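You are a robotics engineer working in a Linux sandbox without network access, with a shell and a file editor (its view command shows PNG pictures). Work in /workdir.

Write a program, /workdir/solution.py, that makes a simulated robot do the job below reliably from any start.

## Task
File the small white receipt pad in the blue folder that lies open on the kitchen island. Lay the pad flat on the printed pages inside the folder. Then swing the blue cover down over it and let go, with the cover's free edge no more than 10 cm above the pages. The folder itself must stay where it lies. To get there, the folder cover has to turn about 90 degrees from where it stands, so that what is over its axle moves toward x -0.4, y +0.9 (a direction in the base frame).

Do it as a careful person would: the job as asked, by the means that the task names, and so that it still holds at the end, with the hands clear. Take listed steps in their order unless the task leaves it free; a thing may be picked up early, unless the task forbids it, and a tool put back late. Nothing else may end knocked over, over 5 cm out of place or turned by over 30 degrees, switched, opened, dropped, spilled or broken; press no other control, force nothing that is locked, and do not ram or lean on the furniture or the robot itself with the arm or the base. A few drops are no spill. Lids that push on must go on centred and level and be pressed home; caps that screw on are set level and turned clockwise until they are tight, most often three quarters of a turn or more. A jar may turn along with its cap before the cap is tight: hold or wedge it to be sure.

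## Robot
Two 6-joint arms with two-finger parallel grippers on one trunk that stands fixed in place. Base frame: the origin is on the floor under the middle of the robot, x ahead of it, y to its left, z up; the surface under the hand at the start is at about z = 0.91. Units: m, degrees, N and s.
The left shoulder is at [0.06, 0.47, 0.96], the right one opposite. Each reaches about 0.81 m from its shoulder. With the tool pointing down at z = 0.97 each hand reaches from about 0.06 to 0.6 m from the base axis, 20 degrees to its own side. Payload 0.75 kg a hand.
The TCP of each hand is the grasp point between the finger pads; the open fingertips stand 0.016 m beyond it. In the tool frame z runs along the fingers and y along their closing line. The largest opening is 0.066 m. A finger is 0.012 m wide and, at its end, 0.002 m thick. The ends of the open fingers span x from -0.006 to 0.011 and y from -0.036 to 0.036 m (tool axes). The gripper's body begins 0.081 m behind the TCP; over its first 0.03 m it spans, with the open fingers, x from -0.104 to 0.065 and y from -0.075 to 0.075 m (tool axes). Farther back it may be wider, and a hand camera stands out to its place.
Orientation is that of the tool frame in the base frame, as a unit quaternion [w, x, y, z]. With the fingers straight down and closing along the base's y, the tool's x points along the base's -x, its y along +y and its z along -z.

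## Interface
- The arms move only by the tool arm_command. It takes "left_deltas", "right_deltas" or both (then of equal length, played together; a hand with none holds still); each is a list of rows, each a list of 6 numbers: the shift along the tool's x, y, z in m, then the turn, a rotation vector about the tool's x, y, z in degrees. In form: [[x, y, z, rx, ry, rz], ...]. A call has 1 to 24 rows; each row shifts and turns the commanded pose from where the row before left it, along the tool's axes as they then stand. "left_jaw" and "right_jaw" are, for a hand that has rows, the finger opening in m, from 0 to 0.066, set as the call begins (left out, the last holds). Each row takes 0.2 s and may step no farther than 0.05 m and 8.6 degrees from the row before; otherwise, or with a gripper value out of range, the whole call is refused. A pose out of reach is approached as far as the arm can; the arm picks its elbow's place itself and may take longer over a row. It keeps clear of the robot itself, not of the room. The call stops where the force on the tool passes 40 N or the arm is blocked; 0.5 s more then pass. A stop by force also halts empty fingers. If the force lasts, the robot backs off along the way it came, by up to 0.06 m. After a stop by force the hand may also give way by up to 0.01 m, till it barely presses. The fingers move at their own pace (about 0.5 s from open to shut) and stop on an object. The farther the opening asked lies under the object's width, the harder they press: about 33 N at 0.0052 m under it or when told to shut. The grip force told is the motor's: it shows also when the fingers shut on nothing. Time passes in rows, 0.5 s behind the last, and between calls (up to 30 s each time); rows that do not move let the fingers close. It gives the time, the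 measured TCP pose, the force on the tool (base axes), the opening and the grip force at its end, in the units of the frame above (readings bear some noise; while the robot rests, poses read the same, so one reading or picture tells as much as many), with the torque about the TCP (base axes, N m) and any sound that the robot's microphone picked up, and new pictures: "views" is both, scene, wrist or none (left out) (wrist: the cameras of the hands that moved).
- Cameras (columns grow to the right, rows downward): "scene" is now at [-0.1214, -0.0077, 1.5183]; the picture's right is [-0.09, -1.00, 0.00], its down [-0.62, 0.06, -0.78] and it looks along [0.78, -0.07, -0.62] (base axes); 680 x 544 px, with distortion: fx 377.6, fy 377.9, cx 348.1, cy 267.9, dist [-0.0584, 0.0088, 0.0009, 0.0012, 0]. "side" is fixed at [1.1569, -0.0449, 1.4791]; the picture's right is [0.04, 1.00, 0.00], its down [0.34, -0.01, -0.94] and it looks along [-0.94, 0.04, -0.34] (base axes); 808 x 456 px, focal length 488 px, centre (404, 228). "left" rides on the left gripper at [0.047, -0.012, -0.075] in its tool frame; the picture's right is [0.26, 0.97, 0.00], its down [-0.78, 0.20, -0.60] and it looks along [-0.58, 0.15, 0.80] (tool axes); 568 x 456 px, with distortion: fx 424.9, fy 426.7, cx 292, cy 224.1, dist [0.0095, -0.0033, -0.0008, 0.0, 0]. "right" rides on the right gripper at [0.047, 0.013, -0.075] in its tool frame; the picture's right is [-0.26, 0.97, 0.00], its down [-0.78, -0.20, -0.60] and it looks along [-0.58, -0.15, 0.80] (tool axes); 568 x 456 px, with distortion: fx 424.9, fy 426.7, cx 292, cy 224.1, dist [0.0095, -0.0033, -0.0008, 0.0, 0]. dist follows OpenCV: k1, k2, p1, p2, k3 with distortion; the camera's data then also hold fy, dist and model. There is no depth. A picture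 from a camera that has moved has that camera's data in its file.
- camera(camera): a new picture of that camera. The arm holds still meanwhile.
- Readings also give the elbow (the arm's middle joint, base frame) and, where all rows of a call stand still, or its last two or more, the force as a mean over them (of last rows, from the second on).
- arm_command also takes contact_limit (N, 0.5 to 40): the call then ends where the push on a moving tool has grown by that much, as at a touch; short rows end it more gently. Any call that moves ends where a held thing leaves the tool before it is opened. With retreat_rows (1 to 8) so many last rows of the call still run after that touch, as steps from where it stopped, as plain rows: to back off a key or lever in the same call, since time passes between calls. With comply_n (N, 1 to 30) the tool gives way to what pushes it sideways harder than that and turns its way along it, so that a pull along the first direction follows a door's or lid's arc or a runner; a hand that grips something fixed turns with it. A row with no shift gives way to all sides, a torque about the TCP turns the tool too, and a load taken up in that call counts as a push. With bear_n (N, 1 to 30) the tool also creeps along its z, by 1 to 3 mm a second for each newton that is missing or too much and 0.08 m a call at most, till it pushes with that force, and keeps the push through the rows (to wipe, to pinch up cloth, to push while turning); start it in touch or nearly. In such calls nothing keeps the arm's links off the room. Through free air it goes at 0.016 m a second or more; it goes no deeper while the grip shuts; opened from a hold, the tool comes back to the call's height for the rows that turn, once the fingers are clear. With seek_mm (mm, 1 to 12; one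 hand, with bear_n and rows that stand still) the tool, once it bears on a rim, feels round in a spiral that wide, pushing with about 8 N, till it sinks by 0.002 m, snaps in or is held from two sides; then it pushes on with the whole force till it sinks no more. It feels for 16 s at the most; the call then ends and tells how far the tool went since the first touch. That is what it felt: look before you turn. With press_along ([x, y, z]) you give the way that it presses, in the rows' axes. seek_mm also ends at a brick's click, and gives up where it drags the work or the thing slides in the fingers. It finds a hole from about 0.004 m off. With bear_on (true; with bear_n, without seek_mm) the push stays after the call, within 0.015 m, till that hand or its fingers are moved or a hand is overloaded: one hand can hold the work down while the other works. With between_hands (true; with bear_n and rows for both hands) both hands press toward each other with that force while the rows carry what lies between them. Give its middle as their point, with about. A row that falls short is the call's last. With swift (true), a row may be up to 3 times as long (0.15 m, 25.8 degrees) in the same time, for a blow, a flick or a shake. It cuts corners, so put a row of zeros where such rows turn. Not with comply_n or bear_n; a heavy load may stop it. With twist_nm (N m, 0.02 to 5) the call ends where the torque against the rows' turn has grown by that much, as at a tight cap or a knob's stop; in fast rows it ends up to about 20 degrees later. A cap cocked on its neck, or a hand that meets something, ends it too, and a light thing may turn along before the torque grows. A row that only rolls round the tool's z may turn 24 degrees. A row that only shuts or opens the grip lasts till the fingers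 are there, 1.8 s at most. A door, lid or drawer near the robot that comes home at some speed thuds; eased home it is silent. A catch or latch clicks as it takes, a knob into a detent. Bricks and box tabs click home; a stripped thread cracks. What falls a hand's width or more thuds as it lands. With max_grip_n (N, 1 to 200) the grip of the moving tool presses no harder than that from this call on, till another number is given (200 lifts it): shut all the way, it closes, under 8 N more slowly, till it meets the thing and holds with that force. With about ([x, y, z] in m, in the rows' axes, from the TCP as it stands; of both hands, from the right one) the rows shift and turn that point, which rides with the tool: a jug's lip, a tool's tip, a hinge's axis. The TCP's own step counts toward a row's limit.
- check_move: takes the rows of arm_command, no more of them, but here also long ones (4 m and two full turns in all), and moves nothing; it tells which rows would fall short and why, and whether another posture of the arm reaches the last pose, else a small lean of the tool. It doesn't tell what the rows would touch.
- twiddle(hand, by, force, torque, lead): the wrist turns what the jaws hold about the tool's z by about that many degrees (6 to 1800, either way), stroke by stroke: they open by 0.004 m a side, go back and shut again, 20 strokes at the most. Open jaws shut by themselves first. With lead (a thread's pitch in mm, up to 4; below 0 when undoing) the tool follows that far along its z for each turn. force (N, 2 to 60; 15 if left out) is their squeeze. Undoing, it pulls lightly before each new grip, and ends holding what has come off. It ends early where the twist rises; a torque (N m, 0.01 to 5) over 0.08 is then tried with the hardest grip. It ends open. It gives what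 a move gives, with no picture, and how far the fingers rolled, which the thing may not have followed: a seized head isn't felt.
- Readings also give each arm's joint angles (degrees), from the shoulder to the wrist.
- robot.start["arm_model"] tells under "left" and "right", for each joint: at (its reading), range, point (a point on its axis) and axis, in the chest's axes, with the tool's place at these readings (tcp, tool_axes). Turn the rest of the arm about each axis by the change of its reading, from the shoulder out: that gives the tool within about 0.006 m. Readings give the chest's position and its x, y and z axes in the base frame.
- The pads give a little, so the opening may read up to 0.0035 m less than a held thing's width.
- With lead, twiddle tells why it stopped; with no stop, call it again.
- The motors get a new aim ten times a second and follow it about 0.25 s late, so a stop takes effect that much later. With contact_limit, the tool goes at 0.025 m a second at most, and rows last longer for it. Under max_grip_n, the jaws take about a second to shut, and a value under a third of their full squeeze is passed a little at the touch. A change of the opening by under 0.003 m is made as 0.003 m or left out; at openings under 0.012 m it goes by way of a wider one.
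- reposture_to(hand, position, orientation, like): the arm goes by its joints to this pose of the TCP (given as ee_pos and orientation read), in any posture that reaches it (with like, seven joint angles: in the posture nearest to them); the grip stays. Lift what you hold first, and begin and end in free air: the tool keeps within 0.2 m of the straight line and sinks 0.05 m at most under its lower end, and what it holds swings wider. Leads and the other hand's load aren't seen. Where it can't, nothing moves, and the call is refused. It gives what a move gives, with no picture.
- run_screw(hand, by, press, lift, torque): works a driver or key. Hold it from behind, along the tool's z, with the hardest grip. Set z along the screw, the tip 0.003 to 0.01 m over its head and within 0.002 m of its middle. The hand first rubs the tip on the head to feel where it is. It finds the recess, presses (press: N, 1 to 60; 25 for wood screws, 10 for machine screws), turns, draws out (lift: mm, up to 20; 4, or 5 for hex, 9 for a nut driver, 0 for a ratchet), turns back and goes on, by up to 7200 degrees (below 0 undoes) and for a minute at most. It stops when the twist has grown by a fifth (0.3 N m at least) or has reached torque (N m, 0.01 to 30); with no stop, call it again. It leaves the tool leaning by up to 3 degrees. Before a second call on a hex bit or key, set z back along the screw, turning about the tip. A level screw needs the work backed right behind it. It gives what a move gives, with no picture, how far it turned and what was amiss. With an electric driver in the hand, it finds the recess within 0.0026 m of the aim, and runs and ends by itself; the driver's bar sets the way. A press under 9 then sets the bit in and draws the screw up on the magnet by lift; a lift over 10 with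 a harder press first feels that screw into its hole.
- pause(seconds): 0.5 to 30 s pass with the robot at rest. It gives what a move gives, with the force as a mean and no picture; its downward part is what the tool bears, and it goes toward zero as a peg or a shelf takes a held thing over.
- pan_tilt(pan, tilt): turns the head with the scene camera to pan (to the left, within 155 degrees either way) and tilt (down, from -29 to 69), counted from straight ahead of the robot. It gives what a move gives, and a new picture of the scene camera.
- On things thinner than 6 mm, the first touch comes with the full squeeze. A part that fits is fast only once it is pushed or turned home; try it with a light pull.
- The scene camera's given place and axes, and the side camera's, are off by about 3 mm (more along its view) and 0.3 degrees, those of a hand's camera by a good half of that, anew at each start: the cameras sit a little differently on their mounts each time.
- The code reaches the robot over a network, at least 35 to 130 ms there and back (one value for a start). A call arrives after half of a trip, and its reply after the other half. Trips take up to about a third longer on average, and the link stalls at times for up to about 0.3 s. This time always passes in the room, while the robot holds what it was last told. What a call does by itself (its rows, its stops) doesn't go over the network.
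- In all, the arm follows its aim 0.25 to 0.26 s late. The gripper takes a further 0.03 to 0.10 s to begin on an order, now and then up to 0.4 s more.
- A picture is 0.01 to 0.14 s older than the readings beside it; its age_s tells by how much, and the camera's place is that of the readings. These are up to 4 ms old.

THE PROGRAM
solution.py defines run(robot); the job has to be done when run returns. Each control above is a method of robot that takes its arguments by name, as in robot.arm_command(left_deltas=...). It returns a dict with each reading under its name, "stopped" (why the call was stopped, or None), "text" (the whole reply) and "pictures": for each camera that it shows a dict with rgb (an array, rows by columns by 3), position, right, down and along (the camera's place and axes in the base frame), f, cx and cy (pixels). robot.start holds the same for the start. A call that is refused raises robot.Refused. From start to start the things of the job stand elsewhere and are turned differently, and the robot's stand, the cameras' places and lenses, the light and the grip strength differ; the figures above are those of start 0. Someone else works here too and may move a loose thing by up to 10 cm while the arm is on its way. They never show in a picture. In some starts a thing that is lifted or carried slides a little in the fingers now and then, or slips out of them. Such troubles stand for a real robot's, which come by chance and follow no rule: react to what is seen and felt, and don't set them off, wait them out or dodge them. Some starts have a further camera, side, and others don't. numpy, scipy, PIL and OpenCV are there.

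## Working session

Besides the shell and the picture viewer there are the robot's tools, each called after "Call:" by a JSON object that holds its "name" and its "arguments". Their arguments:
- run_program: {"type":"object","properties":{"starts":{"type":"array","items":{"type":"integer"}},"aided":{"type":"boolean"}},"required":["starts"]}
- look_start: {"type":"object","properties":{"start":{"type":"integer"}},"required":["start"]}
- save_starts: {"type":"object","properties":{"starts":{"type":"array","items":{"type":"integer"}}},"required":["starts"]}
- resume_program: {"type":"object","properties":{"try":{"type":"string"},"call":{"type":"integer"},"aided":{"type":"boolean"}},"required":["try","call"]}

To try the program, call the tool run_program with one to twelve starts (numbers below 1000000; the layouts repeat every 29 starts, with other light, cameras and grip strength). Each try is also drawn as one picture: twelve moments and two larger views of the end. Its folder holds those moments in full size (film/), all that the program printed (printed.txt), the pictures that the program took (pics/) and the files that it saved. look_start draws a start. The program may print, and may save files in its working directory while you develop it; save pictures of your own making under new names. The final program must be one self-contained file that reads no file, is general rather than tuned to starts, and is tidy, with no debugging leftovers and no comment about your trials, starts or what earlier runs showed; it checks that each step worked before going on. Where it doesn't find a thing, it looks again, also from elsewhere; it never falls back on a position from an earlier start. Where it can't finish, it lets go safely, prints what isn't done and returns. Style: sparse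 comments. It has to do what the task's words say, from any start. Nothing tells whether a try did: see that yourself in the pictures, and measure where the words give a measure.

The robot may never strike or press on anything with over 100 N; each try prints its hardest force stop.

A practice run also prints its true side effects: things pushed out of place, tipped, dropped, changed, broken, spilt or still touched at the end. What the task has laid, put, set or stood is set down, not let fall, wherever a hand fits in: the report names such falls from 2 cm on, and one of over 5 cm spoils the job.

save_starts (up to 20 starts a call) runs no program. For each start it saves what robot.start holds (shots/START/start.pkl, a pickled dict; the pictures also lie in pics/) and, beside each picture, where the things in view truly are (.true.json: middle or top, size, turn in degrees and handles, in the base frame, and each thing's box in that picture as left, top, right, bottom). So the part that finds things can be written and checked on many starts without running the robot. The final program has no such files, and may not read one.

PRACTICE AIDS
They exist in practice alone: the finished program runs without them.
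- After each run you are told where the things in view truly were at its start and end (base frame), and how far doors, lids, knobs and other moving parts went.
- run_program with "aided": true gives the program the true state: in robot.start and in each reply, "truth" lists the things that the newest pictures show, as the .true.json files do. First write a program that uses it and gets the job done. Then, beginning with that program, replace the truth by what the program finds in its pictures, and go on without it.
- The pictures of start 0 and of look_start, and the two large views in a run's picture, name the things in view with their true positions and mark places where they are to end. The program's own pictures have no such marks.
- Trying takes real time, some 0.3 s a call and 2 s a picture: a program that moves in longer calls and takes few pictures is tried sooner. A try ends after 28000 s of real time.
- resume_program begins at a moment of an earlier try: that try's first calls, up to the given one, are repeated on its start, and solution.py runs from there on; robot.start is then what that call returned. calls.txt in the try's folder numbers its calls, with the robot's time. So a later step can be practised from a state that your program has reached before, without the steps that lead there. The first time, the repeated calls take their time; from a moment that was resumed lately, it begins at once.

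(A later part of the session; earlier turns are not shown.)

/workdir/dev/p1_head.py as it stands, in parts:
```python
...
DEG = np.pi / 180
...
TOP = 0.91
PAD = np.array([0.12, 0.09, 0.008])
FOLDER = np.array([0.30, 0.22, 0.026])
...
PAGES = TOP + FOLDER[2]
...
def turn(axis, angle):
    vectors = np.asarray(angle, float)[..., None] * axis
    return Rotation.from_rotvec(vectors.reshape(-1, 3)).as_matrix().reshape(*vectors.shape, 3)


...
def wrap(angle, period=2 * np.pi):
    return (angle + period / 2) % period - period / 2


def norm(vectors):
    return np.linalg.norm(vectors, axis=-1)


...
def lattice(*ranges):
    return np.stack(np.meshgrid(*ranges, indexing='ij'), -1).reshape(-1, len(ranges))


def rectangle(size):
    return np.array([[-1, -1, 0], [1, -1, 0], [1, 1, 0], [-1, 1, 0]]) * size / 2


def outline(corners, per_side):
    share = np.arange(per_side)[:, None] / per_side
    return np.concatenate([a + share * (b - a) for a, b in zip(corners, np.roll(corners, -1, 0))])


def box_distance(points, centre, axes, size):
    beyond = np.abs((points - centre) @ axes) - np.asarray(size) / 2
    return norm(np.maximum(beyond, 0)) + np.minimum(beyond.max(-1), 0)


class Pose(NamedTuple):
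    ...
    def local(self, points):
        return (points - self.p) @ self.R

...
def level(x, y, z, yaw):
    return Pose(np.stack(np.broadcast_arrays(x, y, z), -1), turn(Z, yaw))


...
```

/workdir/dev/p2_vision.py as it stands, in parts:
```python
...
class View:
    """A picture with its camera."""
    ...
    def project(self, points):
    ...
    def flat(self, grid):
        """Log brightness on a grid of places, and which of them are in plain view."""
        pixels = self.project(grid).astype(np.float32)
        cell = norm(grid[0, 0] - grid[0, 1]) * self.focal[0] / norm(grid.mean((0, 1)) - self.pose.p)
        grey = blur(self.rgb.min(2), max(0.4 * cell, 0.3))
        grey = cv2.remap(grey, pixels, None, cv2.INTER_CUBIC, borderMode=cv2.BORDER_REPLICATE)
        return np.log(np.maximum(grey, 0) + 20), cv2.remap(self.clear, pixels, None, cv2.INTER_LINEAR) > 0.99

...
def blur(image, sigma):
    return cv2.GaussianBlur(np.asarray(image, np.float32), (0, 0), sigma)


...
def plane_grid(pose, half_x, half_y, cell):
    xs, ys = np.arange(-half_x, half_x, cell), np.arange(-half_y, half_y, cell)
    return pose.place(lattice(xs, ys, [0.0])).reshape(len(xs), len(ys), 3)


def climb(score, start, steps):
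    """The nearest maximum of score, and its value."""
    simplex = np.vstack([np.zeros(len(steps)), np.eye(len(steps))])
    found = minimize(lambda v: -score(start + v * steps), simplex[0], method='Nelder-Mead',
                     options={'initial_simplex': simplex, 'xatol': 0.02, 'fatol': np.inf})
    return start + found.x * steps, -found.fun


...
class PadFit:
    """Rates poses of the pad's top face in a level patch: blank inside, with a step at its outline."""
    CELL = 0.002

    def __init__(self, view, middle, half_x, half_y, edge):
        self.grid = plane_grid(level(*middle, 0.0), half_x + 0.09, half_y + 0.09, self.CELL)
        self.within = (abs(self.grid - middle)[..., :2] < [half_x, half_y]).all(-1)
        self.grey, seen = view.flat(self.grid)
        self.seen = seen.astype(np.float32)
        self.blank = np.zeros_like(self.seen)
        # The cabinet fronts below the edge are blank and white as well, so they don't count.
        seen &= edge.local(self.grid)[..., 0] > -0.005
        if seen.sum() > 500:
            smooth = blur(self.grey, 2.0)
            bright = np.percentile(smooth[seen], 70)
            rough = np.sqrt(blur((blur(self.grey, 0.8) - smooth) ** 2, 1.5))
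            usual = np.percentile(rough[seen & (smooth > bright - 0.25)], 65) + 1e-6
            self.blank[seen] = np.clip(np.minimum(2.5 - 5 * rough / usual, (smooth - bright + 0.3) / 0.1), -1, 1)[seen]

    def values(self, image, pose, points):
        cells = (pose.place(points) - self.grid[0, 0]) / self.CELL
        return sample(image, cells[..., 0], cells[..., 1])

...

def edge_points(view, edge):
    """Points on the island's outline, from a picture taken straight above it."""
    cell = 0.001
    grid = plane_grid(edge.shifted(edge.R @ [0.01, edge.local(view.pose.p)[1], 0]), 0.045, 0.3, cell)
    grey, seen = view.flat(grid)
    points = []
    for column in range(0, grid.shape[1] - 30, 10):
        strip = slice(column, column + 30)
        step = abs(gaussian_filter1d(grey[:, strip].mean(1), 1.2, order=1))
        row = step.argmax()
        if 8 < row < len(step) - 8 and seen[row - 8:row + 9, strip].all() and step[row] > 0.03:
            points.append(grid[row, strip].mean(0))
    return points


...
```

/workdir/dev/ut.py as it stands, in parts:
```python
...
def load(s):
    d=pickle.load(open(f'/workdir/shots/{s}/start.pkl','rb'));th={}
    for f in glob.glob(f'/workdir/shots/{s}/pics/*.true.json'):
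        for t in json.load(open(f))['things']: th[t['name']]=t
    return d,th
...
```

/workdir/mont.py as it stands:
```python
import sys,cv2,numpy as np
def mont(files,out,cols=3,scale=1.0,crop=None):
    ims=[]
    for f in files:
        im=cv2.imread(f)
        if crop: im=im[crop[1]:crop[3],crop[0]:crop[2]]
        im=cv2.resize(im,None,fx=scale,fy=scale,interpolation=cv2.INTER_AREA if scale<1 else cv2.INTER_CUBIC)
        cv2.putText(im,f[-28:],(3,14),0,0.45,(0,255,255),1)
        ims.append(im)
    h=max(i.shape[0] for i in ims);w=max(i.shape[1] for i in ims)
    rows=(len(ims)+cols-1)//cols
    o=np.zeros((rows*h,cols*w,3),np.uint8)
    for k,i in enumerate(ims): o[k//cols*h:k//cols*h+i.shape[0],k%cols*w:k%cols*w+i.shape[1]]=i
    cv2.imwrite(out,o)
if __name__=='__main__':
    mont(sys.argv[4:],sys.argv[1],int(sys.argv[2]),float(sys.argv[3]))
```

```bash
cd /workdir/dev && cat p5_job.py p9_dev.py; cat ut.py; cat t7.py; cat t8.py; cat t9.py
```

```text
# --------------------------------------------------------------------- job

class Job:
    def __init__(self, robot):
        self.robot = robot
        self.left, self.right = self.arms = Arm(robot, 'left'), Arm(robot, 'right')
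        self.reference = self.scene_view(robot.start)
        self.room = None
        self.pending = ['lay the pad on the pages', 'shut the cover']

    def run(self):
        self.survey()
        self.file_pad()
        self.pending.pop(0)
        self.shut_cover()
        self.pending.pop(0)

    # Looking

    def scene_view(self, reply=None):
        view = View((reply or self.robot.camera(camera='scene'))['pictures']['scene'])
        for arm in self.arms:
            view.hide(*arm.spheres(arm.joints, arm.jaw))
        return view

    def hand_view(self, arm):
        """The hand camera's picture with its true pose; the arm learns from it where it can."""
        arm.reply = self.robot.pause(seconds=0.5)
        view = View(self.robot.camera(camera=arm.name)['pictures'][arm.name])
        view.pose = arm.camera(arm.joints)
        centres, radii = arm.spheres(arm.joints, arm.gap)
        view.hide(centres[:2 * len(FINGER)], radii - 0.012)
        before = view.pose  #DEV
        if locate_camera(view, self.reference, lambda places: self.on_top(places, 0.03, 0.03)):
            LOG('sight', arm.name, (view.pose.p - before.p) * 1000, rotvec(view.pose.R @ before.R.T) / DEG)  #DEV
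            arm.learn(view.pose)
        else: LOG('no sight')  #DEV
        return view

    def on_top(self, places, from_edge, from_folder):
        """Which places are over the island's top, beside the folder."""
        return (self.room.edge.local(places)[..., 0] > from_edge) & (self.room.beside_folder(places) > from_folder)

    def look_at(self, arms, target, **wishes):
        plans = [(*self.room.plan_look(arm, target, **wishes), arm) for arm in arms]
        _, pose, arm = min(plans, key=first)
        if pose is None:
            return None
        self.move(arm, pose)
        arm.set_jaw(WIDE)
        return self.hand_view(arm)

    def survey(self):
        for head in (None, (0, 48), (25, 40), (-25, 40)):
            if head:
                self.reference = self.scene_view(self.robot.pan_tilt(pan=head[0], tilt=head[1]))
            found = find_folder(self.reference)
            edge = found and find_edge(self.reference, found[0])
            if edge:
                break
        else:
            raise Failure('the folder or the edge of the island was not found')
        self.room = Room(self.arms, edge, *found)
        LOG('folder', found[0].p * 1000, found[0].yaw / DEG, found[1] / DEG, 'edge', edge.p * 1000, edge.yaw / DEG)  #DEV
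        self.hand_view(self.right)
        self.measure_edge()

    def edge_spot(self, y, inward, z=TOP):
        edge = self.room.edge
        along = (np.asarray(y) - edge.p[1]) / edge.R[1, 1]
        return edge.p + np.multiply.outer(along, edge.R[:, 1]) + inward * edge.R[:, 0] + (z - TOP) * Z

    def measure_edge(self):
        """From the front, top and slab's face can look alike; from above, the outline is plain."""
        points = []
        for count, (y, heading) in enumerate(((-0.45, Y), (-0.3, -Y), (-0.55, X), (-0.38, -X))):
            view = self.look_at([self.right], self.edge_spot(y, 0.05), above=self.room.edge, heading=heading)
            points += edge_points(view, self.room.edge) if view else []
            if count and len(points) >= 16:
                inward, along, _ = self.room.edge.local(np.array(points)).T
                fit = least_squares(lambda v: np.append(inward - v[0] - v[1] * (along - along.mean()), 0.1 * v[1]),
                                    [np.median(inward), 0], loss='cauchy', f_scale=0.001, x_scale=0.01)
                LOG('edge fit', fit.x[0] * 1000, fit.x[1] / DEG, len(points), np.mean(abs(fit.fun) < 0.002))  #DEV
                if np.mean(abs(fit.fun) < 0.002) > 0.6:
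                    middle = self.room.edge.p + self.room.edge.R @ [fit.x[0], along.mean(), 0]
                    self.room.edge = level(*middle, self.room.edge.yaw + fit.x[1])
                    LOG('edge', self.room.edge.p * 1000, self.room.edge.yaw / DEG)  #DEV
                    return
        raise Failure('the edge of the island could not be measured')

    def pad_in(self, view):
        """The pad's top face, on the island or on the pages, or None."""
        room = self.room
        top = PadFit(view, self.edge_spot(-0.15, 0.17, TOP + PAD[2]), 0.2, 0.6, room.edge)
        pages = PadFit(view, room.folder.p + PAD[2] * Z, 0.19, 0.19, room.edge)
        score, pad = max(top.best(self.on_top(top.grid, -0.005, 0.0)),
                         pages.best(room.beside_folder(pages.grid) < 0), key=first)
        LOG('pad', 'scene' if view.rgb.shape[1] > 600 else 'hand', score, pad.p * 1000, pad.yaw / DEG)  #DEV
        return pad if score > PAD_SEEN else None

    def pad_has_moved(self, view, pad):
        fit = PadFit(view, pad.p, 0.12, 0.12, self.room.edge)
        score, found = fit.best()
        LOG('moved?', score, fit.refine([*pad.p[:2], pad.yaw], 0.004)[0], (found.p - pad.p) * 1000)  #DEV
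        return norm(found.p - pad.p) > 0.008 and score > fit.refine([*pad.p[:2], pad.yaw], 0.004)[0] + 0.12

    def refresh_folder(self):
        view = self.scene_view()
        found = follow_folder(view, self.room.folder) or find_folder(view)
        if not found:
            raise Failure('the folder is no longer seen')
        self.room.folder, self.room.angle = found
        LOG('folder', found[0].p * 1000, found[0].yaw / DEG, found[1] / DEG)  #DEV
        return view

    def locate_pad(self, expected=None):
        """Look from one place after another until two pictures agree on the pad."""
        pad = self.pad_in(self.refresh_folder())
        LOG(TRUE(self.robot))  #DEV
        sightings = [pad] if pad else []
        spots = [*self.edge_spot([-0.3, -0.15, -0.45], 0.14), self.room.folder.p, *self.edge_spot([-0.3, -0.6], 0.26)]
        spots = spots if expected is None else [expected, *spots]
        for heading in (None, Y, -Y, X, -X, Y, -Y, X):
            if not (pad or spots):
                break
            view = self.look_at(self.arms, pad.p if pad else spots.pop(0), heading=heading)
            pad = view and self.pad_in(view)
            if pad and not sightings:
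                sightings = list(filter(None, [self.pad_in(self.scene_view())]))
            if pad and any(norm(pad.p - other.p) < 0.008 for other in sightings):
                return pad
            sightings += [pad] if pad else []
        raise Failure('the receipt pad was not found')

    # Moving

    def move(self, arm, goal, load=(), speed=0.16):
        if isinstance(goal, Pose):
            goal = arm.solve(goal)
        for _ in range(3):
            if arm.follow(self.room.route(arm, goal, load), speed):
                return True
            if len(load) and not self.holds_pad():
                return False
        raise Failure(f'the {arm.name} arm is blocked')

    def park(self, arm):
        if abs(arm.joints - arm.home).max() > 5 * DEG:
            self.move(arm, arm.home)

    def holds_pad(self):
        return 0.002 < self.right.gap < 0.016

    def slide(self, pad, press_at, shifts):
        """Press the pad with shut fingertips and draw it through these shifts from where it lies."""
        points = [press_at, *(press_at + shift for shift in shifts)]
        _, poses, arm = min(((*self.room.plan_slide(arm, points), arm) for arm in self.arms), key=first)
        if poses is None:
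            raise Failure('no hand can reach the pad to slide it')
        above, *pressing, away = poses
        self.move(arm, above)
        arm.set_jaw(0.0)
        arm.line(pressing[0].shifted(0.008 * Z), speed=0.06)
        if not self.pad_has_moved(self.scene_view(), pad):
            pressing = [pose.shifted(-PRESS * Z) for pose in pressing]
            if arm.line(pressing[0], speed=0.02) and arm.line(*pressing[1:], speed=0.05, pressing=True):
                lag = (pressing[-1].p - arm.pose.p) * [1, 1, 0]
                arm.line(pressing[-1].shifted(0.8 * lag), speed=0.02, pressing=True)
                LOG('slid', (arm.pose.p - pressing[-1].p) * 1000)  #DEV
        arm.line(arm.pose.shifted(0.015 * Z), speed=0.04)
        arm.line(arm.pose.shifted(0.045 * Z))

    def grasp_spot(self, pad):
        """The pad's pose at the best place along the edge, and the hand's roll for taking it there."""
        room, options = self.room, []
        for roll in ROLLS:
            laying = room.plan_lay(self.right, Hold(roll, pad.yaw - room.edge.yaw, TIP + BALANCE + 0.005))[0]
            for y in (pad.p[1], *np.arange(-0.62, -0.12, 0.025)):
                spot = Pose(self.edge_spot(y, BALANCE, pad.p[2]), pad.R)
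                rim = spot.place(outline(rectangle(PAD), 4))
                if room.beside_folder(np.vstack([rim, rim + 0.05 * room.edge.R[:, 0]])).min() > 0.03:
                    cost = laying + room.plan_grasp(self.right, spot, roll)[0] + 2 * abs(y - pad.p[1])
                    options.append((cost + 0.2 * (y != pad.p[1]), spot, roll))
        cost, spot, roll = min(options, key=first, default=(np.inf, None, None))
        if np.isinf(cost):
            raise Failure('there is no place at the edge where the pad can be taken')
        LOG('roll', roll, 'spot', spot.p * 1000, cost)  #DEV
        return spot, roll

    def slide_to_edge(self, pad, spot):
        """A long slide ends well on the top; only a short, straight one goes out over the edge."""
        inward, along = self.room.edge.R.T[:2]
        shift = spot.p - pad.p
        if norm(shift) < 0.07 and abs(shift @ along) < 0.02:
            return self.slide(pad, pad.p + 0.02 * inward, [shift])
        shift = shift + 0.05 * inward
        rim = pad.place(outline(rectangle(PAD), 6))
        gaps = self.room.beside_folder(rim + np.linspace(0, 1, 15)[:, None, None] * shift).min(1)
        aside = along * min(shift @ along, gaps.min() - 0.03)
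        self.slide(pad, pad.p + 0.01 * inward, [shift] if gaps.min() >= min(gaps[0], 0.02) else [aside, shift])

    def take(self, pad, roll):
        """Take the overhanging pad by its faces and lift it. None if it is not in the jaws then."""
        arm = self.right
        above, before, grip, *lifting = self.room.plan_grasp(arm, pad, roll)[1]
        self.move(arm, above)
        arm.set_jaw(GRASP_JAW)
        self.hand_view(arm)
        arm.line(before, speed=0.08)
        arm.settle(before)
        if not self.pad_has_moved(self.scene_view(), pad):
            arm.line(grip, speed=0.04)
            arm.settle(grip)
            self.robot.camera(camera='right')  #DEV
            arm.set_jaw(0.0)
            LOG('shut', TRUE(self.robot))  #DEV
            if self.holds_pad():
                arm.line(*lifting, speed=0.05)
                LOG('lifted', arm.pose.p * 1000, TRUE(self.robot))  #DEV
                heading = np.arctan2(grip.R[1, 2], grip.R[0, 2])
                return Hold(roll, pad.yaw - heading, norm((pad.p - grip.p)[:2])) if self.holds_pad() else None
            arm.set_jaw(GRASP_JAW)
        arm.line(before, above, speed=0.08)
        return None

    def lay(self, hold):
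        arm = self.right
        above, rest, low, out, away = self.room.plan_lay(arm, hold)[1]
        if not (self.move(arm, above, [hold.spheres()], speed=0.1) and self.holds_pad()):
            return
        LOG('carried', arm.pose.p * 1000, TRUE(self.robot))  #DEV
        arm.line(rest, speed=0.03)
        arm.settle(rest)
        LOG('rest', arm.pose.p * 1000, TRUE(self.robot))  #DEV
        for opening in (0.02, 0.035, 0.05, WIDE):
            arm.set_jaw(opening)
        LOG('open', TRUE(self.robot))  #DEV
        arm.line(low, speed=0.03)
        LOG('low', TRUE(self.robot))  #DEV
        arm.line(out, speed=0.03)
        LOG('out', TRUE(self.robot))  #DEV
        arm.line(away, speed=0.08)

    def file_pad(self):
        room, expected = self.room, None
        for _ in range(16):
            pad = self.locate_pad(expected)
            if room.overhang(pad) < -0.008:
                return
            if pad.p[2] > PAGES:
                shift = (room.folder.p - pad.p) * [1, 1, 0]
                self.slide(pad, pad.p + 0.02 * shift / norm(shift), [shift])
                expected = room.folder.p
                continue
            spot, roll = self.grasp_spot(pad)
            expected = spot.p
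            if norm(spot.p - pad.p) > 0.006:
                self.slide_to_edge(pad, spot)
            elif hold := self.take(pad, roll):
                self.lay(hold)
                expected = room.folder.p
                self.park(self.right)
        raise Failure('the pad did not come to lie on the pages')

    def shut_cover(self):
        for arm in self.arms:
            self.park(arm)
        plans = [(*self.room.plan_shut(arm, COVER_DOWN), arm) for arm in self.arms]
        _, poses, arm = min(plans, key=first)
        if arm is self.left:
            self.hand_view(arm)
            self.look_at([arm], self.edge_spot(0.45, 0.14), heading=Y)
        arm.set_jaw(0.0)
        self.move(arm, poses[0])
        arm.line(*poses[1:], speed=0.07)
        arm.line(poses[-1].shifted(0.05 * Z), speed=0.08)
        self.park(arm)
        self.refresh_folder()


def run(robot):
    job = Job(robot)
    job.run()


np.set_printoptions(precision=1, suppress=True, linewidth=200)
_log = open('log.txt', 'w')
def LOG(*a):
    print(*['%.2f' % x if isinstance(x, (float, np.floating)) else x for x in a], file=_log, flush=True)
def DBG(arm, options, astray):
    r = arm.reply; m = arm.reading()
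    extra = [l for l in r['text'].split('\n') if not l.startswith(('left_', 'right_', 'time_s', 'chest', 'head', 'left joints', 'right joints'))]
    LOG('    .', r['time_s'], arm.name[0], (arm.pose.p * 1000).astype(int), 'err', ((m.p - arm.chain(arm.goal)[2].p) * 1000).round().astype(int), 'lag', int(norm(m.p - arm.aim.p) * 1000), 'F', int(norm(r[arm.name + '_wrist_force'])), 'gap', round(arm.gap * 1000, 1), 'ASTRAY' if astray else '', 'STOP' if r['stopped'] else '', *extra)
def TRUE(robot):
    if 'truth' not in robot.start: return ''
    for cam in ('scene', 'side'):
        if cam in robot.start['pictures']:
            for t in robot.camera(camera=cam).get('truth', []):
                if t['name'] == 'receipt pad': return 'TRUE %s yaw %s tilt %s z %s' % (t['centre'], t['yaw'], t['tilt'], t['foot_top_z'])
    return 'TRUE unseen'
import json,glob,pickle,numpy as np,cv2
def load(s):
    d=pickle.load(open(f'/workdir/shots/{s}/start.pkl','rb'));th={}
    for f in glob.glob(f'/workdir/shots/{s}/pics/*.true.json'):
        for t in json.load(open(f))['things']: th[t['name']]=t
    return d,th
def loadpic(path):
    c=json.load(open(path[:-4]+'.json'));c['rgb']=cv2.imread(path)[:,:,::-1].copy();return c
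def proj(c,P):
    d=np.asarray(P,float)-c['position'];z=d@c['along'];x=d@c['right']/z;y=d@c['down']/z
    k=c.get('dist') if c.get('dist') is not None else [0]*5;r=x*x+y*y;g=1+k[0]*r+k[1]*r*r
    return np.stack([c['cx']+c['f']*(x*g+2*k[2]*x*y+k[3]*(r+2*x*x)),c['cy']+c.get('fy',c['f'])*(y*g+k[2]*(r+2*y*y)+2*k[3]*x*y)],-1)
def ortho(c,z,x=(0,0.9),y=(-.8,.7),res=.002):
    X,Y=np.meshgrid(np.arange(x[1],x[0],-res),np.arange(y[1],y[0],-res),indexing='ij')
    uv=proj(c,np.stack([X,Y,X*0+z],-1)).astype(np.float32)
    return cv2.remap(c['rgb'],uv[...,0],uv[...,1],cv2.INTER_LINEAR)
import os,time
from ut import *
exec(open('p1_head.py').read()+open('p2_vision.py').read())
np.set_printoptions(precision=1,suppress=True)
for s in sorted(map(int,os.listdir('../shots'))):
    d,th=load(s);v=View(d['pictures']['scene']);t=time.time()
    f,a=find_folder(v);e=find_edge(v,f);tf=th['blue folder'];tp=th['receipt pad']
    q,p=find_pad(v,np.array([e.p[0]+.17,-.1,TOP+.008]),.2,.6,lambda g:(e.local(g)[...,0]>0)&(box_distance(g,*f,FOLDER+[.06,.06,.2])>0))
    ex=e.p[0]-np.tan(e.yaw)*(-.3-e.p[1])
    print(s,'F',((f.p-tf['centre'])[:2]*1000).round().astype(int),'%.1f %.1f'%(wrap(f.yaw/DEG-tf['yaw'],360),a/DEG),'E %.0f %.1f'%(wrap(ex-.22,.05)*1000,e.yaw/DEG),'P %.2f'%q,((p.p-tp['centre'])[:2]*1000).round().astype(int),'%.1f'%wrap(p.yaw/DEG-tp['yaw']-90,180))
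print(time.time()-t)
import os,time,sys,types
from ut import load
exec(''.join(open(f).read() for f in('p1_head.py','p2_vision.py','p3_arm.py','p4_plan.py')))
np.set_printoptions(precision=3,suppress=True,linewidth=200)
EDGE=[22,37,32,27,37,27,37,47,37,22,27,42,22,27,27,27,22,32,22,32,22,37,42,22,37,32,27,32,32]
def setup(s):
    d,th=load(s);rb=types.SimpleNamespace(start=d);L,R=Arm(rb,'left'),Arm(rb,'right');f=th['blue folder'];p=th['receipt pad']
    room=Room([L,R],level(EDGE[s%29]/100,0,TOP,0.),level(*f['centre'][:2],PAGES,f['yaw']*DEG),100*DEG)
    return L,R,room,level(*p['centre'][:2],TOP+.008,(p['yaw']+90)*DEG)
if __name__=='__main__':
  for s in range(29):
    L,R,room,pad=setup(s);o=[s,EDGE[s],round(room.folder.yaw/DEG)];t=time.time()
    for roll in ROLLS:
        c,P=room.plan_lay(R,[roll])
        if P:
            a=P[1].R[:,2]*[1,1,0];a/=norm(a);m=P[1].p+P[1].R[:,2]*.101-a*.06
            o+=['| lay %.1f'%c,(room.folder.local(m)[:2]*1000).round().astype(int),round(np.arctan2(a[1],a[0])/DEG)]
        else:o+=['| lay none']
        ys=np.arange(-.6,-.14,.05);o+=[''.join('%d'%min(9,3*room.plan_grasp(R,level([room.edge.p[0]+.018],[y],TOP+.008,[0.]),[roll])[0]) for y in ys)]
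    o+=['| shut']+['%.1f'%room.plan_shut(a,6*DEG)[0] for a in(L,R)]
    print(*o,'%.1fs'%(time.time()-t))
from t8 import *
for s in (0,1,7,10,12,14,16,18,21,23,24,26):
    L,R,room,pad=setup(s);t=time.time();o=[s]
    o+=['%.1f'%room.plan_shut(a,e*DEG)[0] for e in(6,45) for a in(L,R)]
    room.angle=45*DEG
    o+=['|']+['%.1f'%room.plan_shut(a,6*DEG)[0] for a in(L,R)]
    print(*o,'%.1fs'%(time.time()-t))
```

```bash
cd /workdir; ls runs; d=runs/009_start5; grep -v '^folder' $d/log.txt | cut -c1-170; ls $d/pics
```

```text
003_start3
004_start3
005_start5
007_start5
008_start17
009_start5
sight right [5.9 0.7 0.8] [-5.7  0.3  0.4]
    . 7.90 r [ 309 -489 1075] err [-1  1  0] lag 3 F 5 gap 66.00  
sight right [-2.8 -4.3  1.6] [-0.3  0.2 -0.2]
    . 13.10 r [ 329 -375 1054] err [  14 -112  -27] lag 4 F 13 gap 66.00  
    . 16.40 r [ 315 -260 1073] err [-1 -1 -3] lag 6 F 13 gap 66.00  
sight right [ 0.3 -0.3 -1.7] [0.  0.6 0.1]
edge fit 3.10 0.01 38 0.85
edge [ 276.3 -375.4  910. ] 0.01
pad scene 0.63 [ 357.8 -304.8  918. ] 154.19
TRUE [0.351, -0.302, 0.914] yaw -116.0 tilt 0 z [0.91, 0.918]
    . 21.20 r [ 357 -300 1086] err [-2  0 -3] lag 5 F 14 gap 66.00  
sight right [ 0.6 -2.   0.3] [ 0.5 -0.2  0. ]
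pad hand 0.58 [ 352.  -286.1  918. ] 64.99
    . 27.80 r [ 339 -306 1063] err [  9  20 -12] lag 1 F 14 gap 66.00  
    . 31.70 r [ 335 -322 1083] err [2 1 0] lag 1 F 14 gap 66.00  
sight right [-2.3 -1.1  0.9] [-0.4 -0.2  0.1]
pad hand 0.48 [ 352.2 -306.1  918. ] 87.94
roll -1.57 spot [ 291.3 -306.1  918. ] 2.19
    . 37.60 r [ 372 -307  983] err [-1 -2 -1] lag 4 F 6 gap 66.00  
    . 39.20 r [ 372 -307  981] err [ 0 -2 -3] lag 2 F 5 gap 0.00  
    . 41.10 r [ 371 -308  942] err [-1 -3  0] lag 5 F 7 gap 0.00  
moved? 0.57 0.30 [5.3 1.1 0. ]
    . 43.50 r [ 373 -307  935] err [ 1 -2  7] lag 12 F 24 gap 0.00  
    . 45.90 r [ 324 -307  935] err [12 -2  7] lag 19 F 28 gap 0.00  
    . 47.50 r [ 313 -307  935] err [12 -4  7] lag 18 F 30 gap 0.00  
slid [ 2.2 -1.6  7.4]
    . 49.60 r [ 316 -307  949] err [ 3  0 -1] lag 8 F 11 gap 0.00  
    . 51.00 r [ 319 -308  991] err [ 3 -1 -2] lag 10 F 9 gap 0.00  
pad scene 0.57 [ 294.3 -304.8  918. ] 154.49
TRUE [0.29, -0.302, 0.914] yaw -116.0 tilt 0 z [0.91, 0.918]
    . 54.60 r [ 298 -313 1087] err [ 2  0 -1] lag 2 F 14 gap 0.00  
    . 56.20 r [ 298 -313 1088] err [1 0 0] lag 2 F 14 gap 66.00  
sight right [-0.5 -1.5 -0.6] [-0.2  0.1 -0. ]
pad hand 0.61 [ 295.5 -306.8  918. ] 153.61
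roll -1.57 spot [ 291.3 -306.8  918. ] 2.25
    . 64.10 r [ 198 -292 1032] err [ 2 -4 -1] lag 2 F 11 gap 66.00  
    . 65.50 r [ 198 -292 1032] err [ 2 -4 -1] lag 2 F 12 gap 55.90  
sight right [ 2.8 -2.5  0.4] [-0.8  0.5 -0.3]
    . 69.50 r [ 198 -292  924] err [ 3 -3  1] lag 3 F 7 gap 55.90  
    . 70.90 r [ 197 -287  923] err [ 3 -1  0] lag 5 F 10 gap 55.90  
moved? 0.57 0.57 [-1.2  0.3  0. ]
    . 74.20 r [ 257 -303  923] err [ 2 -4  0] lag 2 F 15 gap 55.90  
    . 75.80 r [ 256 -297  923] err [ 2 -1  0] lag 4 F 9 gap 55.90  
    . 77.80 r [ 256 -297  925] err [3 0 2] lag 5 F 5 gap 8.30  
shut TRUE [0.293, -0.302, 0.92] yaw -116.0 tilt 6 z [0.91, 0.93]
    . 80.80 r [ 296 -307  989] err [ 1 -1  0] lag 5 F 11 gap 7.00  
lifted [ 296.1 -308.   989.2] TRUE [0.331, -0.312, 0.978] yaw -116.0 tilt 13 z [0.959, 0.997]
    . 86.60 r [ 434  -10 1043] err [-1 -1 -1] lag 5 F 20 gap 7.00  
carried [ 434.6  -10.7 1043.3] TRUE [0.461, 0.001, 1.01] yaw -93.0 tilt 40 z [0.961, 1.058]
    . 89.20 r [ 436  -11 1016] err [ 1 -2  2] lag 6 F 9 gap 7.00  
    . 90.50 r [ 436  -11 1015] err [ 2 -3  4] lag 7 F 8 gap 7.00  
rest [ 436.1  -11.2 1016. ] TRUE [0.463, 0.0, 0.983] yaw -93.0 tilt 39 z [0.936, 1.031]
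    . 92.00 r [ 434  -10 1010] err [ 1 -3 -2] lag 2 F 4 gap 20.10  
    . 93.50 r [ 434  -11 1006] err [ 0 -3 -5] lag 3 F 7 gap 35.00  
    . 94.90 r [ 433  -10 1006] err [-1 -3 -6] lag 3 F 13 gap 50.20  
    . 96.30 r [ 433  -11 1005] err [ 0 -3 -7] lag 4 F 12 gap 66.00  
open TRUE [0.457, -0.001, 0.963] yaw -97.0 tilt 23 z [0.936, 0.99]
    . 99.00 r [414 -14 975] err [ 1 -1 -4] lag 3 F 8 gap 65.50  
low TRUE [0.45, -0.005, 0.945] yaw -94.0 tilt 4 z [0.936, 0.953]
    . 101.80 r [386 -20 976] err [ 3 -2 -6] lag 18 F 19 gap 65.80  
out TRUE [0.449, -0.007, 0.94] yaw -93.0 tilt 0 z [0.936, 0.944]
    . 103.80 r [ 370  -21 1023] err [ 1  0 -8] lag 26 F 8 gap 66.00  
    . 108.20 r [ 305 -480 1155] err [ 2  1 -3] lag 6 F 14 gap 66.00  
pad scene 0.72 [459.1  -7.7 944. ] 177.08
TRUE [0.449, -0.007, 0.94] yaw -93.0 tilt 0 z [0.936, 0.944]
    . 113.70 r [ 427  -20 1109] err [ 0 -2 -2] lag 6 F 19 gap 66.00  
no sight
pad hand 0.68 [458.7 -14.1 944. ] 177.12
    . 120.10 r [ 306 -479 1157] err [ 3  2 -1] lag 7 F 14 gap 66.00  
sight left [ 2.4  6.8 -0.8] [ 0.7 -2.  -1.4]
    . 127.40 l [ 415  441 1079] err [-2  0 -2] lag 2 F 5 gap 66.00  
sight left [2.  1.6 1.6] [-0.6  0.3 -0.4]
    . 130.70 l [ 416  442 1080] err [-1  1 -2] lag 2 F 3 gap 0.00  
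    . 135.90 l [ 496  269 1196] err [ 0  0 -2] lag 3 F 15 gap 0.00  
    . 140.80 l [ 451   24 1186] err [ 26 139 200] lag 4 F 20 gap 0.00  
    . 145.40 l [ 425 -114  980] err [ 0  3 -8] lag 6 F 23 gap 0.00  
    . 147.20 l [ 427 -116 1034] err [ 2  0 -4] lag 8 F 6 gap 0.00  
    . 157.00 l [ 304  150 1172] err [   0 -324   10] lag 9 F 14 gap 0.00  
    . 160.00 l [ 306  474 1157] err [ 1 -2 -1] lag 5 F 12 gap 0.00  
000_left.json
000_left.png
000_right.json
000_right.png
000_scene.json
000_scene.png
000_side.json
000_side.png
002_right.json
002_right.png
006_right.json
006_right.png
011_right.json
011_right.png
012_scene.json
012_scene.png
013_scene.json
013_scene.png
016_right.json
016_right.png
021_right.json
021_right.png
027_scene.json
027_scene.png
034_scene.json
034_scene.png
035_scene.json
035_scene.png
040_right.json
040_right.png
045_right.json
045_right.png
049_scene.json
049_scene.png
052_right.json
052_right.png
055_scene.json
055_scene.png
057_scene.json
057_scene.png
060_scene.json
060_scene.png
063_scene.json
063_scene.png
069_scene.json
069_scene.png
071_scene.json
071_scene.png
073_scene.json
073_scene.png
077_scene.json
077_scene.png
078_scene.json
078_scene.png
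081_right.json
081_right.png
085_left.json
085_left.png
089_left.json
089_left.png
100_scene.json
100_scene.png
```

```bash
cd /workdir; d=runs/009_start5/pics; python3 mont.py /tmp/m.png 2 1 $d/016_right.png $d/021_right.png $d/040_right.png $d/081_right.png
```

```text
(no output)
```

View /tmp/m.png

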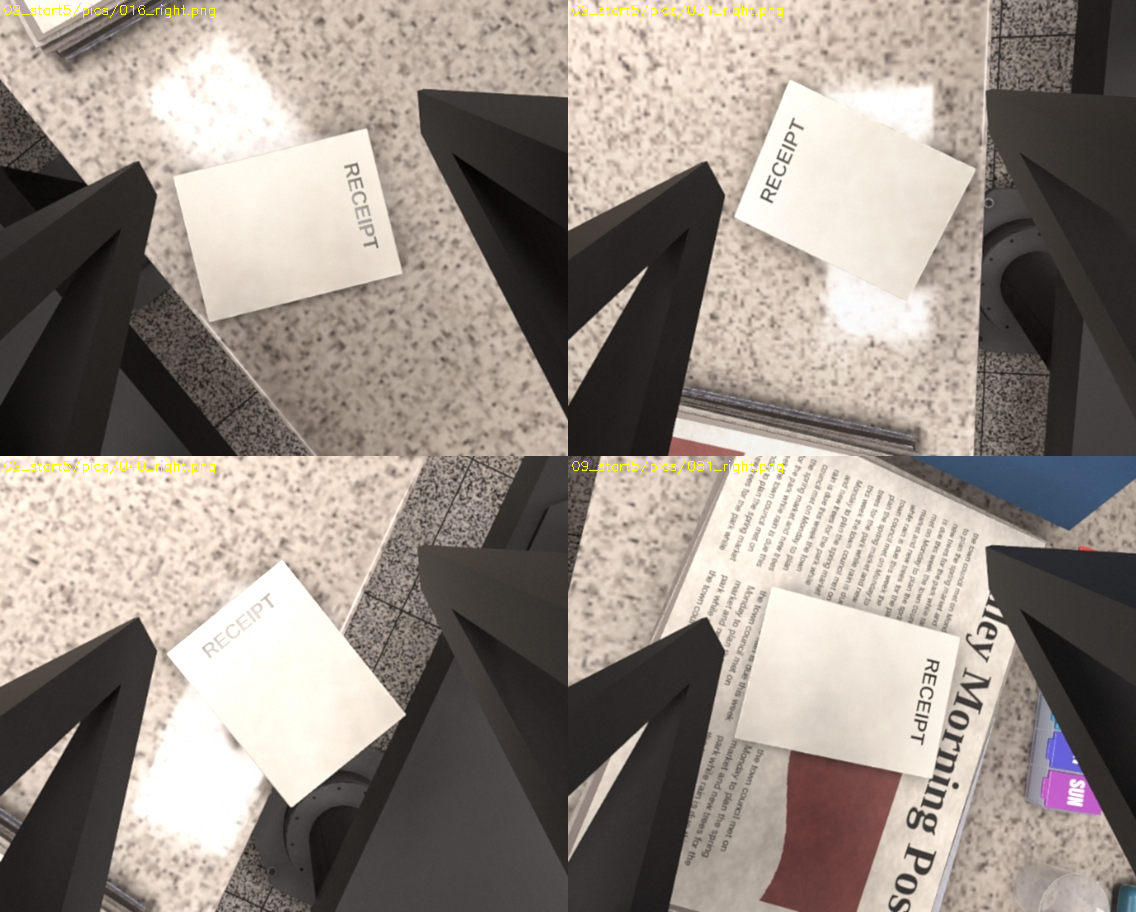

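```bash
cd /workdir/dev && python3 - <<'E'
import re
s=open('p2_vision.py').read()
a=s.index("    def values(self, image, pose, points):");b=s.index("def edge_points")
s=s[:a]+'''    def values(self, pose, points):
        """Brightness, visibility and blankness at these points of the pad."""
        cells = ((pose.place(points) - self.grid[0, 0])[..., 1::-1] / self.CELL).astype(np.float32)
        found = cv2.remap(self.layers, cells.reshape(-1, len(points), 2), None, cv2.INTER_LINEAR)
        return np.moveaxis(found.reshape(*cells.shape[:-1], 3), -1, 0)

    def score(self, v):
        pose = self.pose(v)
        inner, outer, ring, face = (self.values(pose, points) for points in (*self.RIMS, self.FACE))
        step = np.arcsinh((inner[0] - outer[0]) / 0.04) * inner[1] * outer[1]
        step = step.reshape(*step.shape[:-1], 12, -1).mean(-1)
        # One end bears a printed word, so only the blanker end counts.
        rows = face[2].reshape(*step.shape[:-1], 4, -1).mean(-1)
        blank = (rows.sum(-1) - np.minimum(rows[..., 0], rows[..., -1])) / 3
        return 0.6 * np.tanh(np.maximum(step, -0.7 * step) / 2).mean(-1) + 0.32 * blank - 0.08 * ring[2].mean(-1)

    def pose(self, v):
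        return level(v[..., 0], v[..., 1], self.grid[0, 0, 2], v[..., 2])

    def nearby(self, guess, reach):
        shifts = np.arange(-reach, reach + 0.001, 0.003)
        guesses = guess + lattice(shifts, shifts, np.array([-4, 0, 4]) * DEG)
        scores = self.score(guesses)
        return scores.max(), guesses[scores.argmax()]

    def refine(self, guess):
        found, score = climb(self.score, np.array(guess), np.array([0.002, 0.002, 0.02]))
        return score, self.pose(found)

    def best(self, allowed=True):
        offsets = plane_grid(level(0, 0, 0, 0.0), 0.0881, 0.0881, self.CELL)
        guesses = []
        for yaw in np.arange(0, 180, 12) * DEG:
            outside = box_distance(offsets, 0, turn(Z, yaw), PAD + Z)
            inner, ring = outside < -0.005, (outside > 0) & (outside < 0.012)
            scores = cv2.filter2D(self.layers[..., 2], -1, 0.7 * inner / inner.sum() - 0.3 * ring / ring.sum())
            scores[~(self.within & allowed)] = -9
            for _ in range(2):
                place = self.grid[np.unravel_index(scores.argmax(), scores.shape)]
                guesses.append(self.nearby([*place[:2], yaw], 0.021))
                scores[abs(self.grid - place).max(-1) < 0.03] = -9
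        return max((self.refine(guess) for _, guess in sorted(guesses, key=first)[-4:]), key=first)


'''+s[b:]
s=s.replace('''    CELL = 0.002

    def __init__(self, view, middle''','''    CELL = 0.002
    RIMS = [outline(rectangle(PAD + grow), 30) for grow in (-0.004, 0.004, 0.016)]
    FACE = lattice(np.linspace(-0.052, 0.052, 12), np.linspace(-0.037, 0.037, 8), [0.0])

    def __init__(self, view, middle''')
a=s.index("        self.grey, seen = view.flat(self.grid)");b=s.index("    def values(self, pose")
s=s[:a]+'''        grey, seen = view.flat(self.grid)
        self.layers = np.dstack([grey, seen, 0 * grey])
        # The cabinet fronts below the edge are blank and white as well, so they don't count.
        seen &= edge.local(self.grid)[..., 0] > -0.005
        if seen.sum() > 500:
            smooth = blur(grey, 2.0)
            bright = np.percentile(smooth[seen], 70)
            rough = np.sqrt(blur((blur(grey, 0.8) - smooth) ** 2, 1.5))
            usual = np.percentile(rough[seen & (smooth > bright - 0.25)], 65) + 1e-6
            blank = np.minimum(2.5 - 5 * rough / usual, (smooth - bright + 0.3) / 0.1)
            self.layers[..., 2] = np.clip(blank, -1, 1) * seen

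'''+s[b:]
open('p2_vision.py','w').write(s)
E
cat > t7.py <<'E'
import os,time,pickle
from ut import *
exec(open('p1_head.py').read()+open('p2_vision.py').read())
np.set_printoptions(precision=1,suppress=True)
EDGE=[22,37,32,27,37,27,37,47,37,22,27,42,22,27,27,27,22,32,22,32,22,37,42,22,37,32,27,32,32]
for s in sorted(map(int,os.listdir('../shots'))):
    d,th=load(s);v=View(d['pictures']['scene']);t=time.time()
    tf=th['blue folder'];tp=th['receipt pad'];f=level(*tf['centre'][:2],PAGES,tf['yaw']*DEG);e=level(EDGE[s%29]/100,0,TOP,0.)
    fit=PadFit(v,np.array([e.p[0]+.17,-.15,TOP+.008]),.2,.6,e);g=fit.grid
    ok=(e.local(g)[...,0]>-.005)&(box_distance(g,*f,FOLDER+Z)>0)
    q,p=fit.best(ok);t=time.time()-t
    q2,p2=fit.best(ok&(norm(g-p.p)>.12))
    pg=PadFit(v,f.p+.008*Z,.19,.19,e);q3,p3=pg.best(box_distance(pg.grid,*f,FOLDER+Z)<0)
    print(s,'P %.2f'%q,((p.p-tp['centre'])[:2]*1000).round().astype(int),'%.1f'%wrap(p.yaw/DEG-tp['yaw']-90,180),'other %.2f pages %.2f'%(q2,q3),'%.1fs'%t,end=' | ' if s%2==0 else '\n')
E
python3 t7.py
```

```text
0 P 0.77 [6 0] -0.4 other 0.12 pages 0.40 1.0s | 1 P 0.79 [-2  0] 0.0 other 0.30 pages 0.44 0.8s
2 P 0.80 [4 5] -0.2 other 0.37 pages 0.54 0.8s | 3 P 0.74 [-1  1] -0.1 other 0.26 pages 0.47 0.9s
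4 P 0.69 [7 0] -0.5 other 0.55 pages 0.62 0.9s | 5 P 0.79 [ 7 -4] -0.1 other 0.31 pages 0.30 0.8s
6 P 0.78 [11 -2] 0.9 other 0.27 pages 0.38 0.9s | 7 P 0.66 [-4 -1] 0.1 other 0.32 pages 0.24 0.8s
8 P 0.71 [14 -4] -0.2 other 0.48 pages 0.55 0.9s | 9 P 0.76 [1 3] 0.0 other 0.19 pages 0.29 0.9s
10 P 0.75 [-2  1] -0.0 other 0.24 pages 0.36 0.9s | 11 P 0.73 [2 6] 0.3 other 0.34 pages 0.31 0.8s
12 P 0.81 [-1  5] 0.5 other 0.13 pages 0.27 0.8s | 13 P 0.73 [-3  5] -0.3 other 0.28 pages 0.37 0.8s
14 P 0.77 [-4  1] -1.3 other 0.12 pages 0.32 1.0s | 15 P 0.78 [7 6] -0.0 other 0.26 pages 0.35 0.9s
16 P 0.76 [-2  5] -0.2 other 0.13 pages 0.31 0.9s | 17 P 0.75 [11 -5] -0.1 other 0.11 pages 0.32 0.9s
18 P 0.80 [ 2 -2] 1.0 other 0.12 pages 0.34 0.9s | 19 P 0.79 [8 2] -0.2 other 0.18 pages 0.47 0.9s
20 P 0.80 [ 4 -2] -0.2 other 0.30 pages 0.42 0.8s | 21 P 0.69 [15 -6] -0.8 other 0.32 pages 0.58 0.9s
22 P 0.76 [-1 -7] -0.3 other 0.30 pages 0.29 0.8s | 23 P 0.73 [0 1] -0.7 other 0.48 pages 0.62 0.8s
24 P 0.76 [6 1] 0.6 other 0.39 pages 0.20 0.9s | 25 P 0.77 [ 5 -1] -0.1 other 0.29 pages 0.31 1.0s
26 P 0.76 [2 1] -0.1 other 0.30 pages 0.33 1.0s | 27 P 0.79 [ 0 -1] -0.2 other 0.39 pages 0.35 1.0s
28 P 0.73 [ 9 -1] -0.6 other 0.37 pages 0.33 0.9s | 29 P 0.74 [6 0] 0.0 other 0.50 pages 0.56 0.9s
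30 P 0.78 [3 2] 0.0 other 0.55 pages 0.59 0.9s | 31 P 0.80 [ 4 -4] -0.6 other 0.27 pages 0.44 0.9s
32 P 0.82 [10  3] 0.1 other 0.19 pages 0.28 1.0s | 33 P 0.73 [1 5] -0.2 other 0.16 pages 0.40 1.0s
34 P 0.77 [4 9] 0.4 other 0.23 pages 0.49 1.0s | 35 P 0.71 [ 3 -3] -0.4 other 0.26 pages 0.36 0.8s
36 P 0.63 [-6 -1] 0.2 other 0.28 pages 0.21 0.9s | 37 P 0.72 [-4 12] -0.0 other 0.51 pages 0.55 0.8s
38 P 0.72 [-7  4] 0.4 other 0.26 pages 0.42 0.8s | 39 P 0.78 [5 0] 0.3 other 0.21 pages 0.27 0.8s
40 P 0.72 [ 8 -4] -0.6 other 0.27 pages 0.37 1.0s | 41 P 0.79 [-3 -2] -0.2 other 0.29 pages 0.35 0.9s
42 P 0.73 [ 2 -2] -0.8 other 0.30 pages 0.55 0.9s | 43 P 0.86 [ 11 -10] -0.1 other 0.13 pages 0.29 0.8s
44 P 0.77 [6 0] 0.4 other 0.30 pages 0.34 0.8s | 45 P 0.78 [-1  3] -0.1 other 0.12 pages 0.28 0.9s
46 P 0.75 [-7  8] 0.5 other 0.32 pages 0.28 1.0s | 47 P 0.78 [-5  3] 0.0 other 0.13 pages 0.32 0.9s
48 P 0.78 [0 4] -0.6 other 0.33 pages 0.33 0.9s | 49 P 0.79 [-4  0] -0.2 other 0.12 pages 0.53 0.9s
50 P 0.73 [ 2 -2] -0.3 other 0.29 pages 0.54 1.0s | 51 P 0.71 [-1  0] -0.2 other 0.27 pages 0.36 0.9s
52 P 0.78 [4 5] 0.2 other 0.52 pages 0.61 0.9s | 53 P 0.71 [0 7] -0.0 other 0.24 pages 0.18 0.9s
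54 P 0.79 [2 2] 0.1 other 0.21 pages 0.28 0.9s | 55 P 0.70 [-3 -2] 0.6 other 0.31 pages 0.30 0.9s
56 P 0.80 [ 3 -4] -0.3 other 0.37 pages 0.41 0.9s | 57 P 0.72 [ 1 -3] -0.2 other 0.31 pages 0.49 1.0s
58 P 0.75 [12 10] -0.6 other 0.13 pages 0.34 1.0s | 65 P 0.72 [ 17 -11] 0.2 other 0.30 pages 0.23 1.0s
```

```bash
cd /workdir/dev && cat > t10.py <<'E'
import os,time,pickle,sys
from ut import *
exec(open('p1_head.py').read()+open('p2_vision.py').read())
EDGE=[22,37,32,27,37,27,37,47,37,22,27,42,22,27,27,27,22,32,22,32,22,37,42,22,37,32,27,32,32]
out=[]
for s in map(int,sys.argv[1:]):
    d,th=load(s);v=View(d['pictures']['scene'])
    tf=th['blue folder'];tp=th['receipt pad'];f=level(*tf['centre'][:2],PAGES,tf['yaw']*DEG);e=level(EDGE[s%29]/100,0,TOP,0.)
    fit=PadFit(v,np.array([e.p[0]+.17,-.15,TOP+.008]),.2,.6,e);g=fit.grid
    ok=(e.local(g)[...,0]>-.005)&(box_distance(g,*f,FOLDER+Z)>0)
    q,p=fit.best(ok);q2,p2=fit.best(ok&(norm(g-p.p)>.12))
    pg=PadFit(v,f.p+.008*Z,.19,.19,e);q3,p3=pg.best(box_distance(pg.grid,*f,FOLDER+Z)<0)
    im=cv2.resize(v.rgb[:,:,::-1].astype(np.uint8),None,fx=2,fy=2,interpolation=cv2.INTER_CUBIC)
    for P,c in((p,(0,200,0)),(p2,(0,0,255)),(p3,(255,0,255))):
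        cv2.polylines(im,[(v.project(P.place(rectangle(PAD)))*2+.5).round().astype(np.int32)],True,c,1)
    c=(v.project((f.p+p.p)/2)*2).astype(int);im=cv2.getRectSubPix(im,(640,320),(float(c[0]),float(c[1])))
    cv2.putText(im,'%d %.2f %.2f %.2f'%(s,q,q2,q3),(5,20),0,.7,(0,0,255),2);out.append(im)
cv2.imwrite('/tmp/m.png',np.vstack([np.hstack(out[i:i+2]) for i in range(0,len(out),2)]))
E
python3 t10.py 4 21 23 30 52 36 7 8
```

```text
(no output)
```

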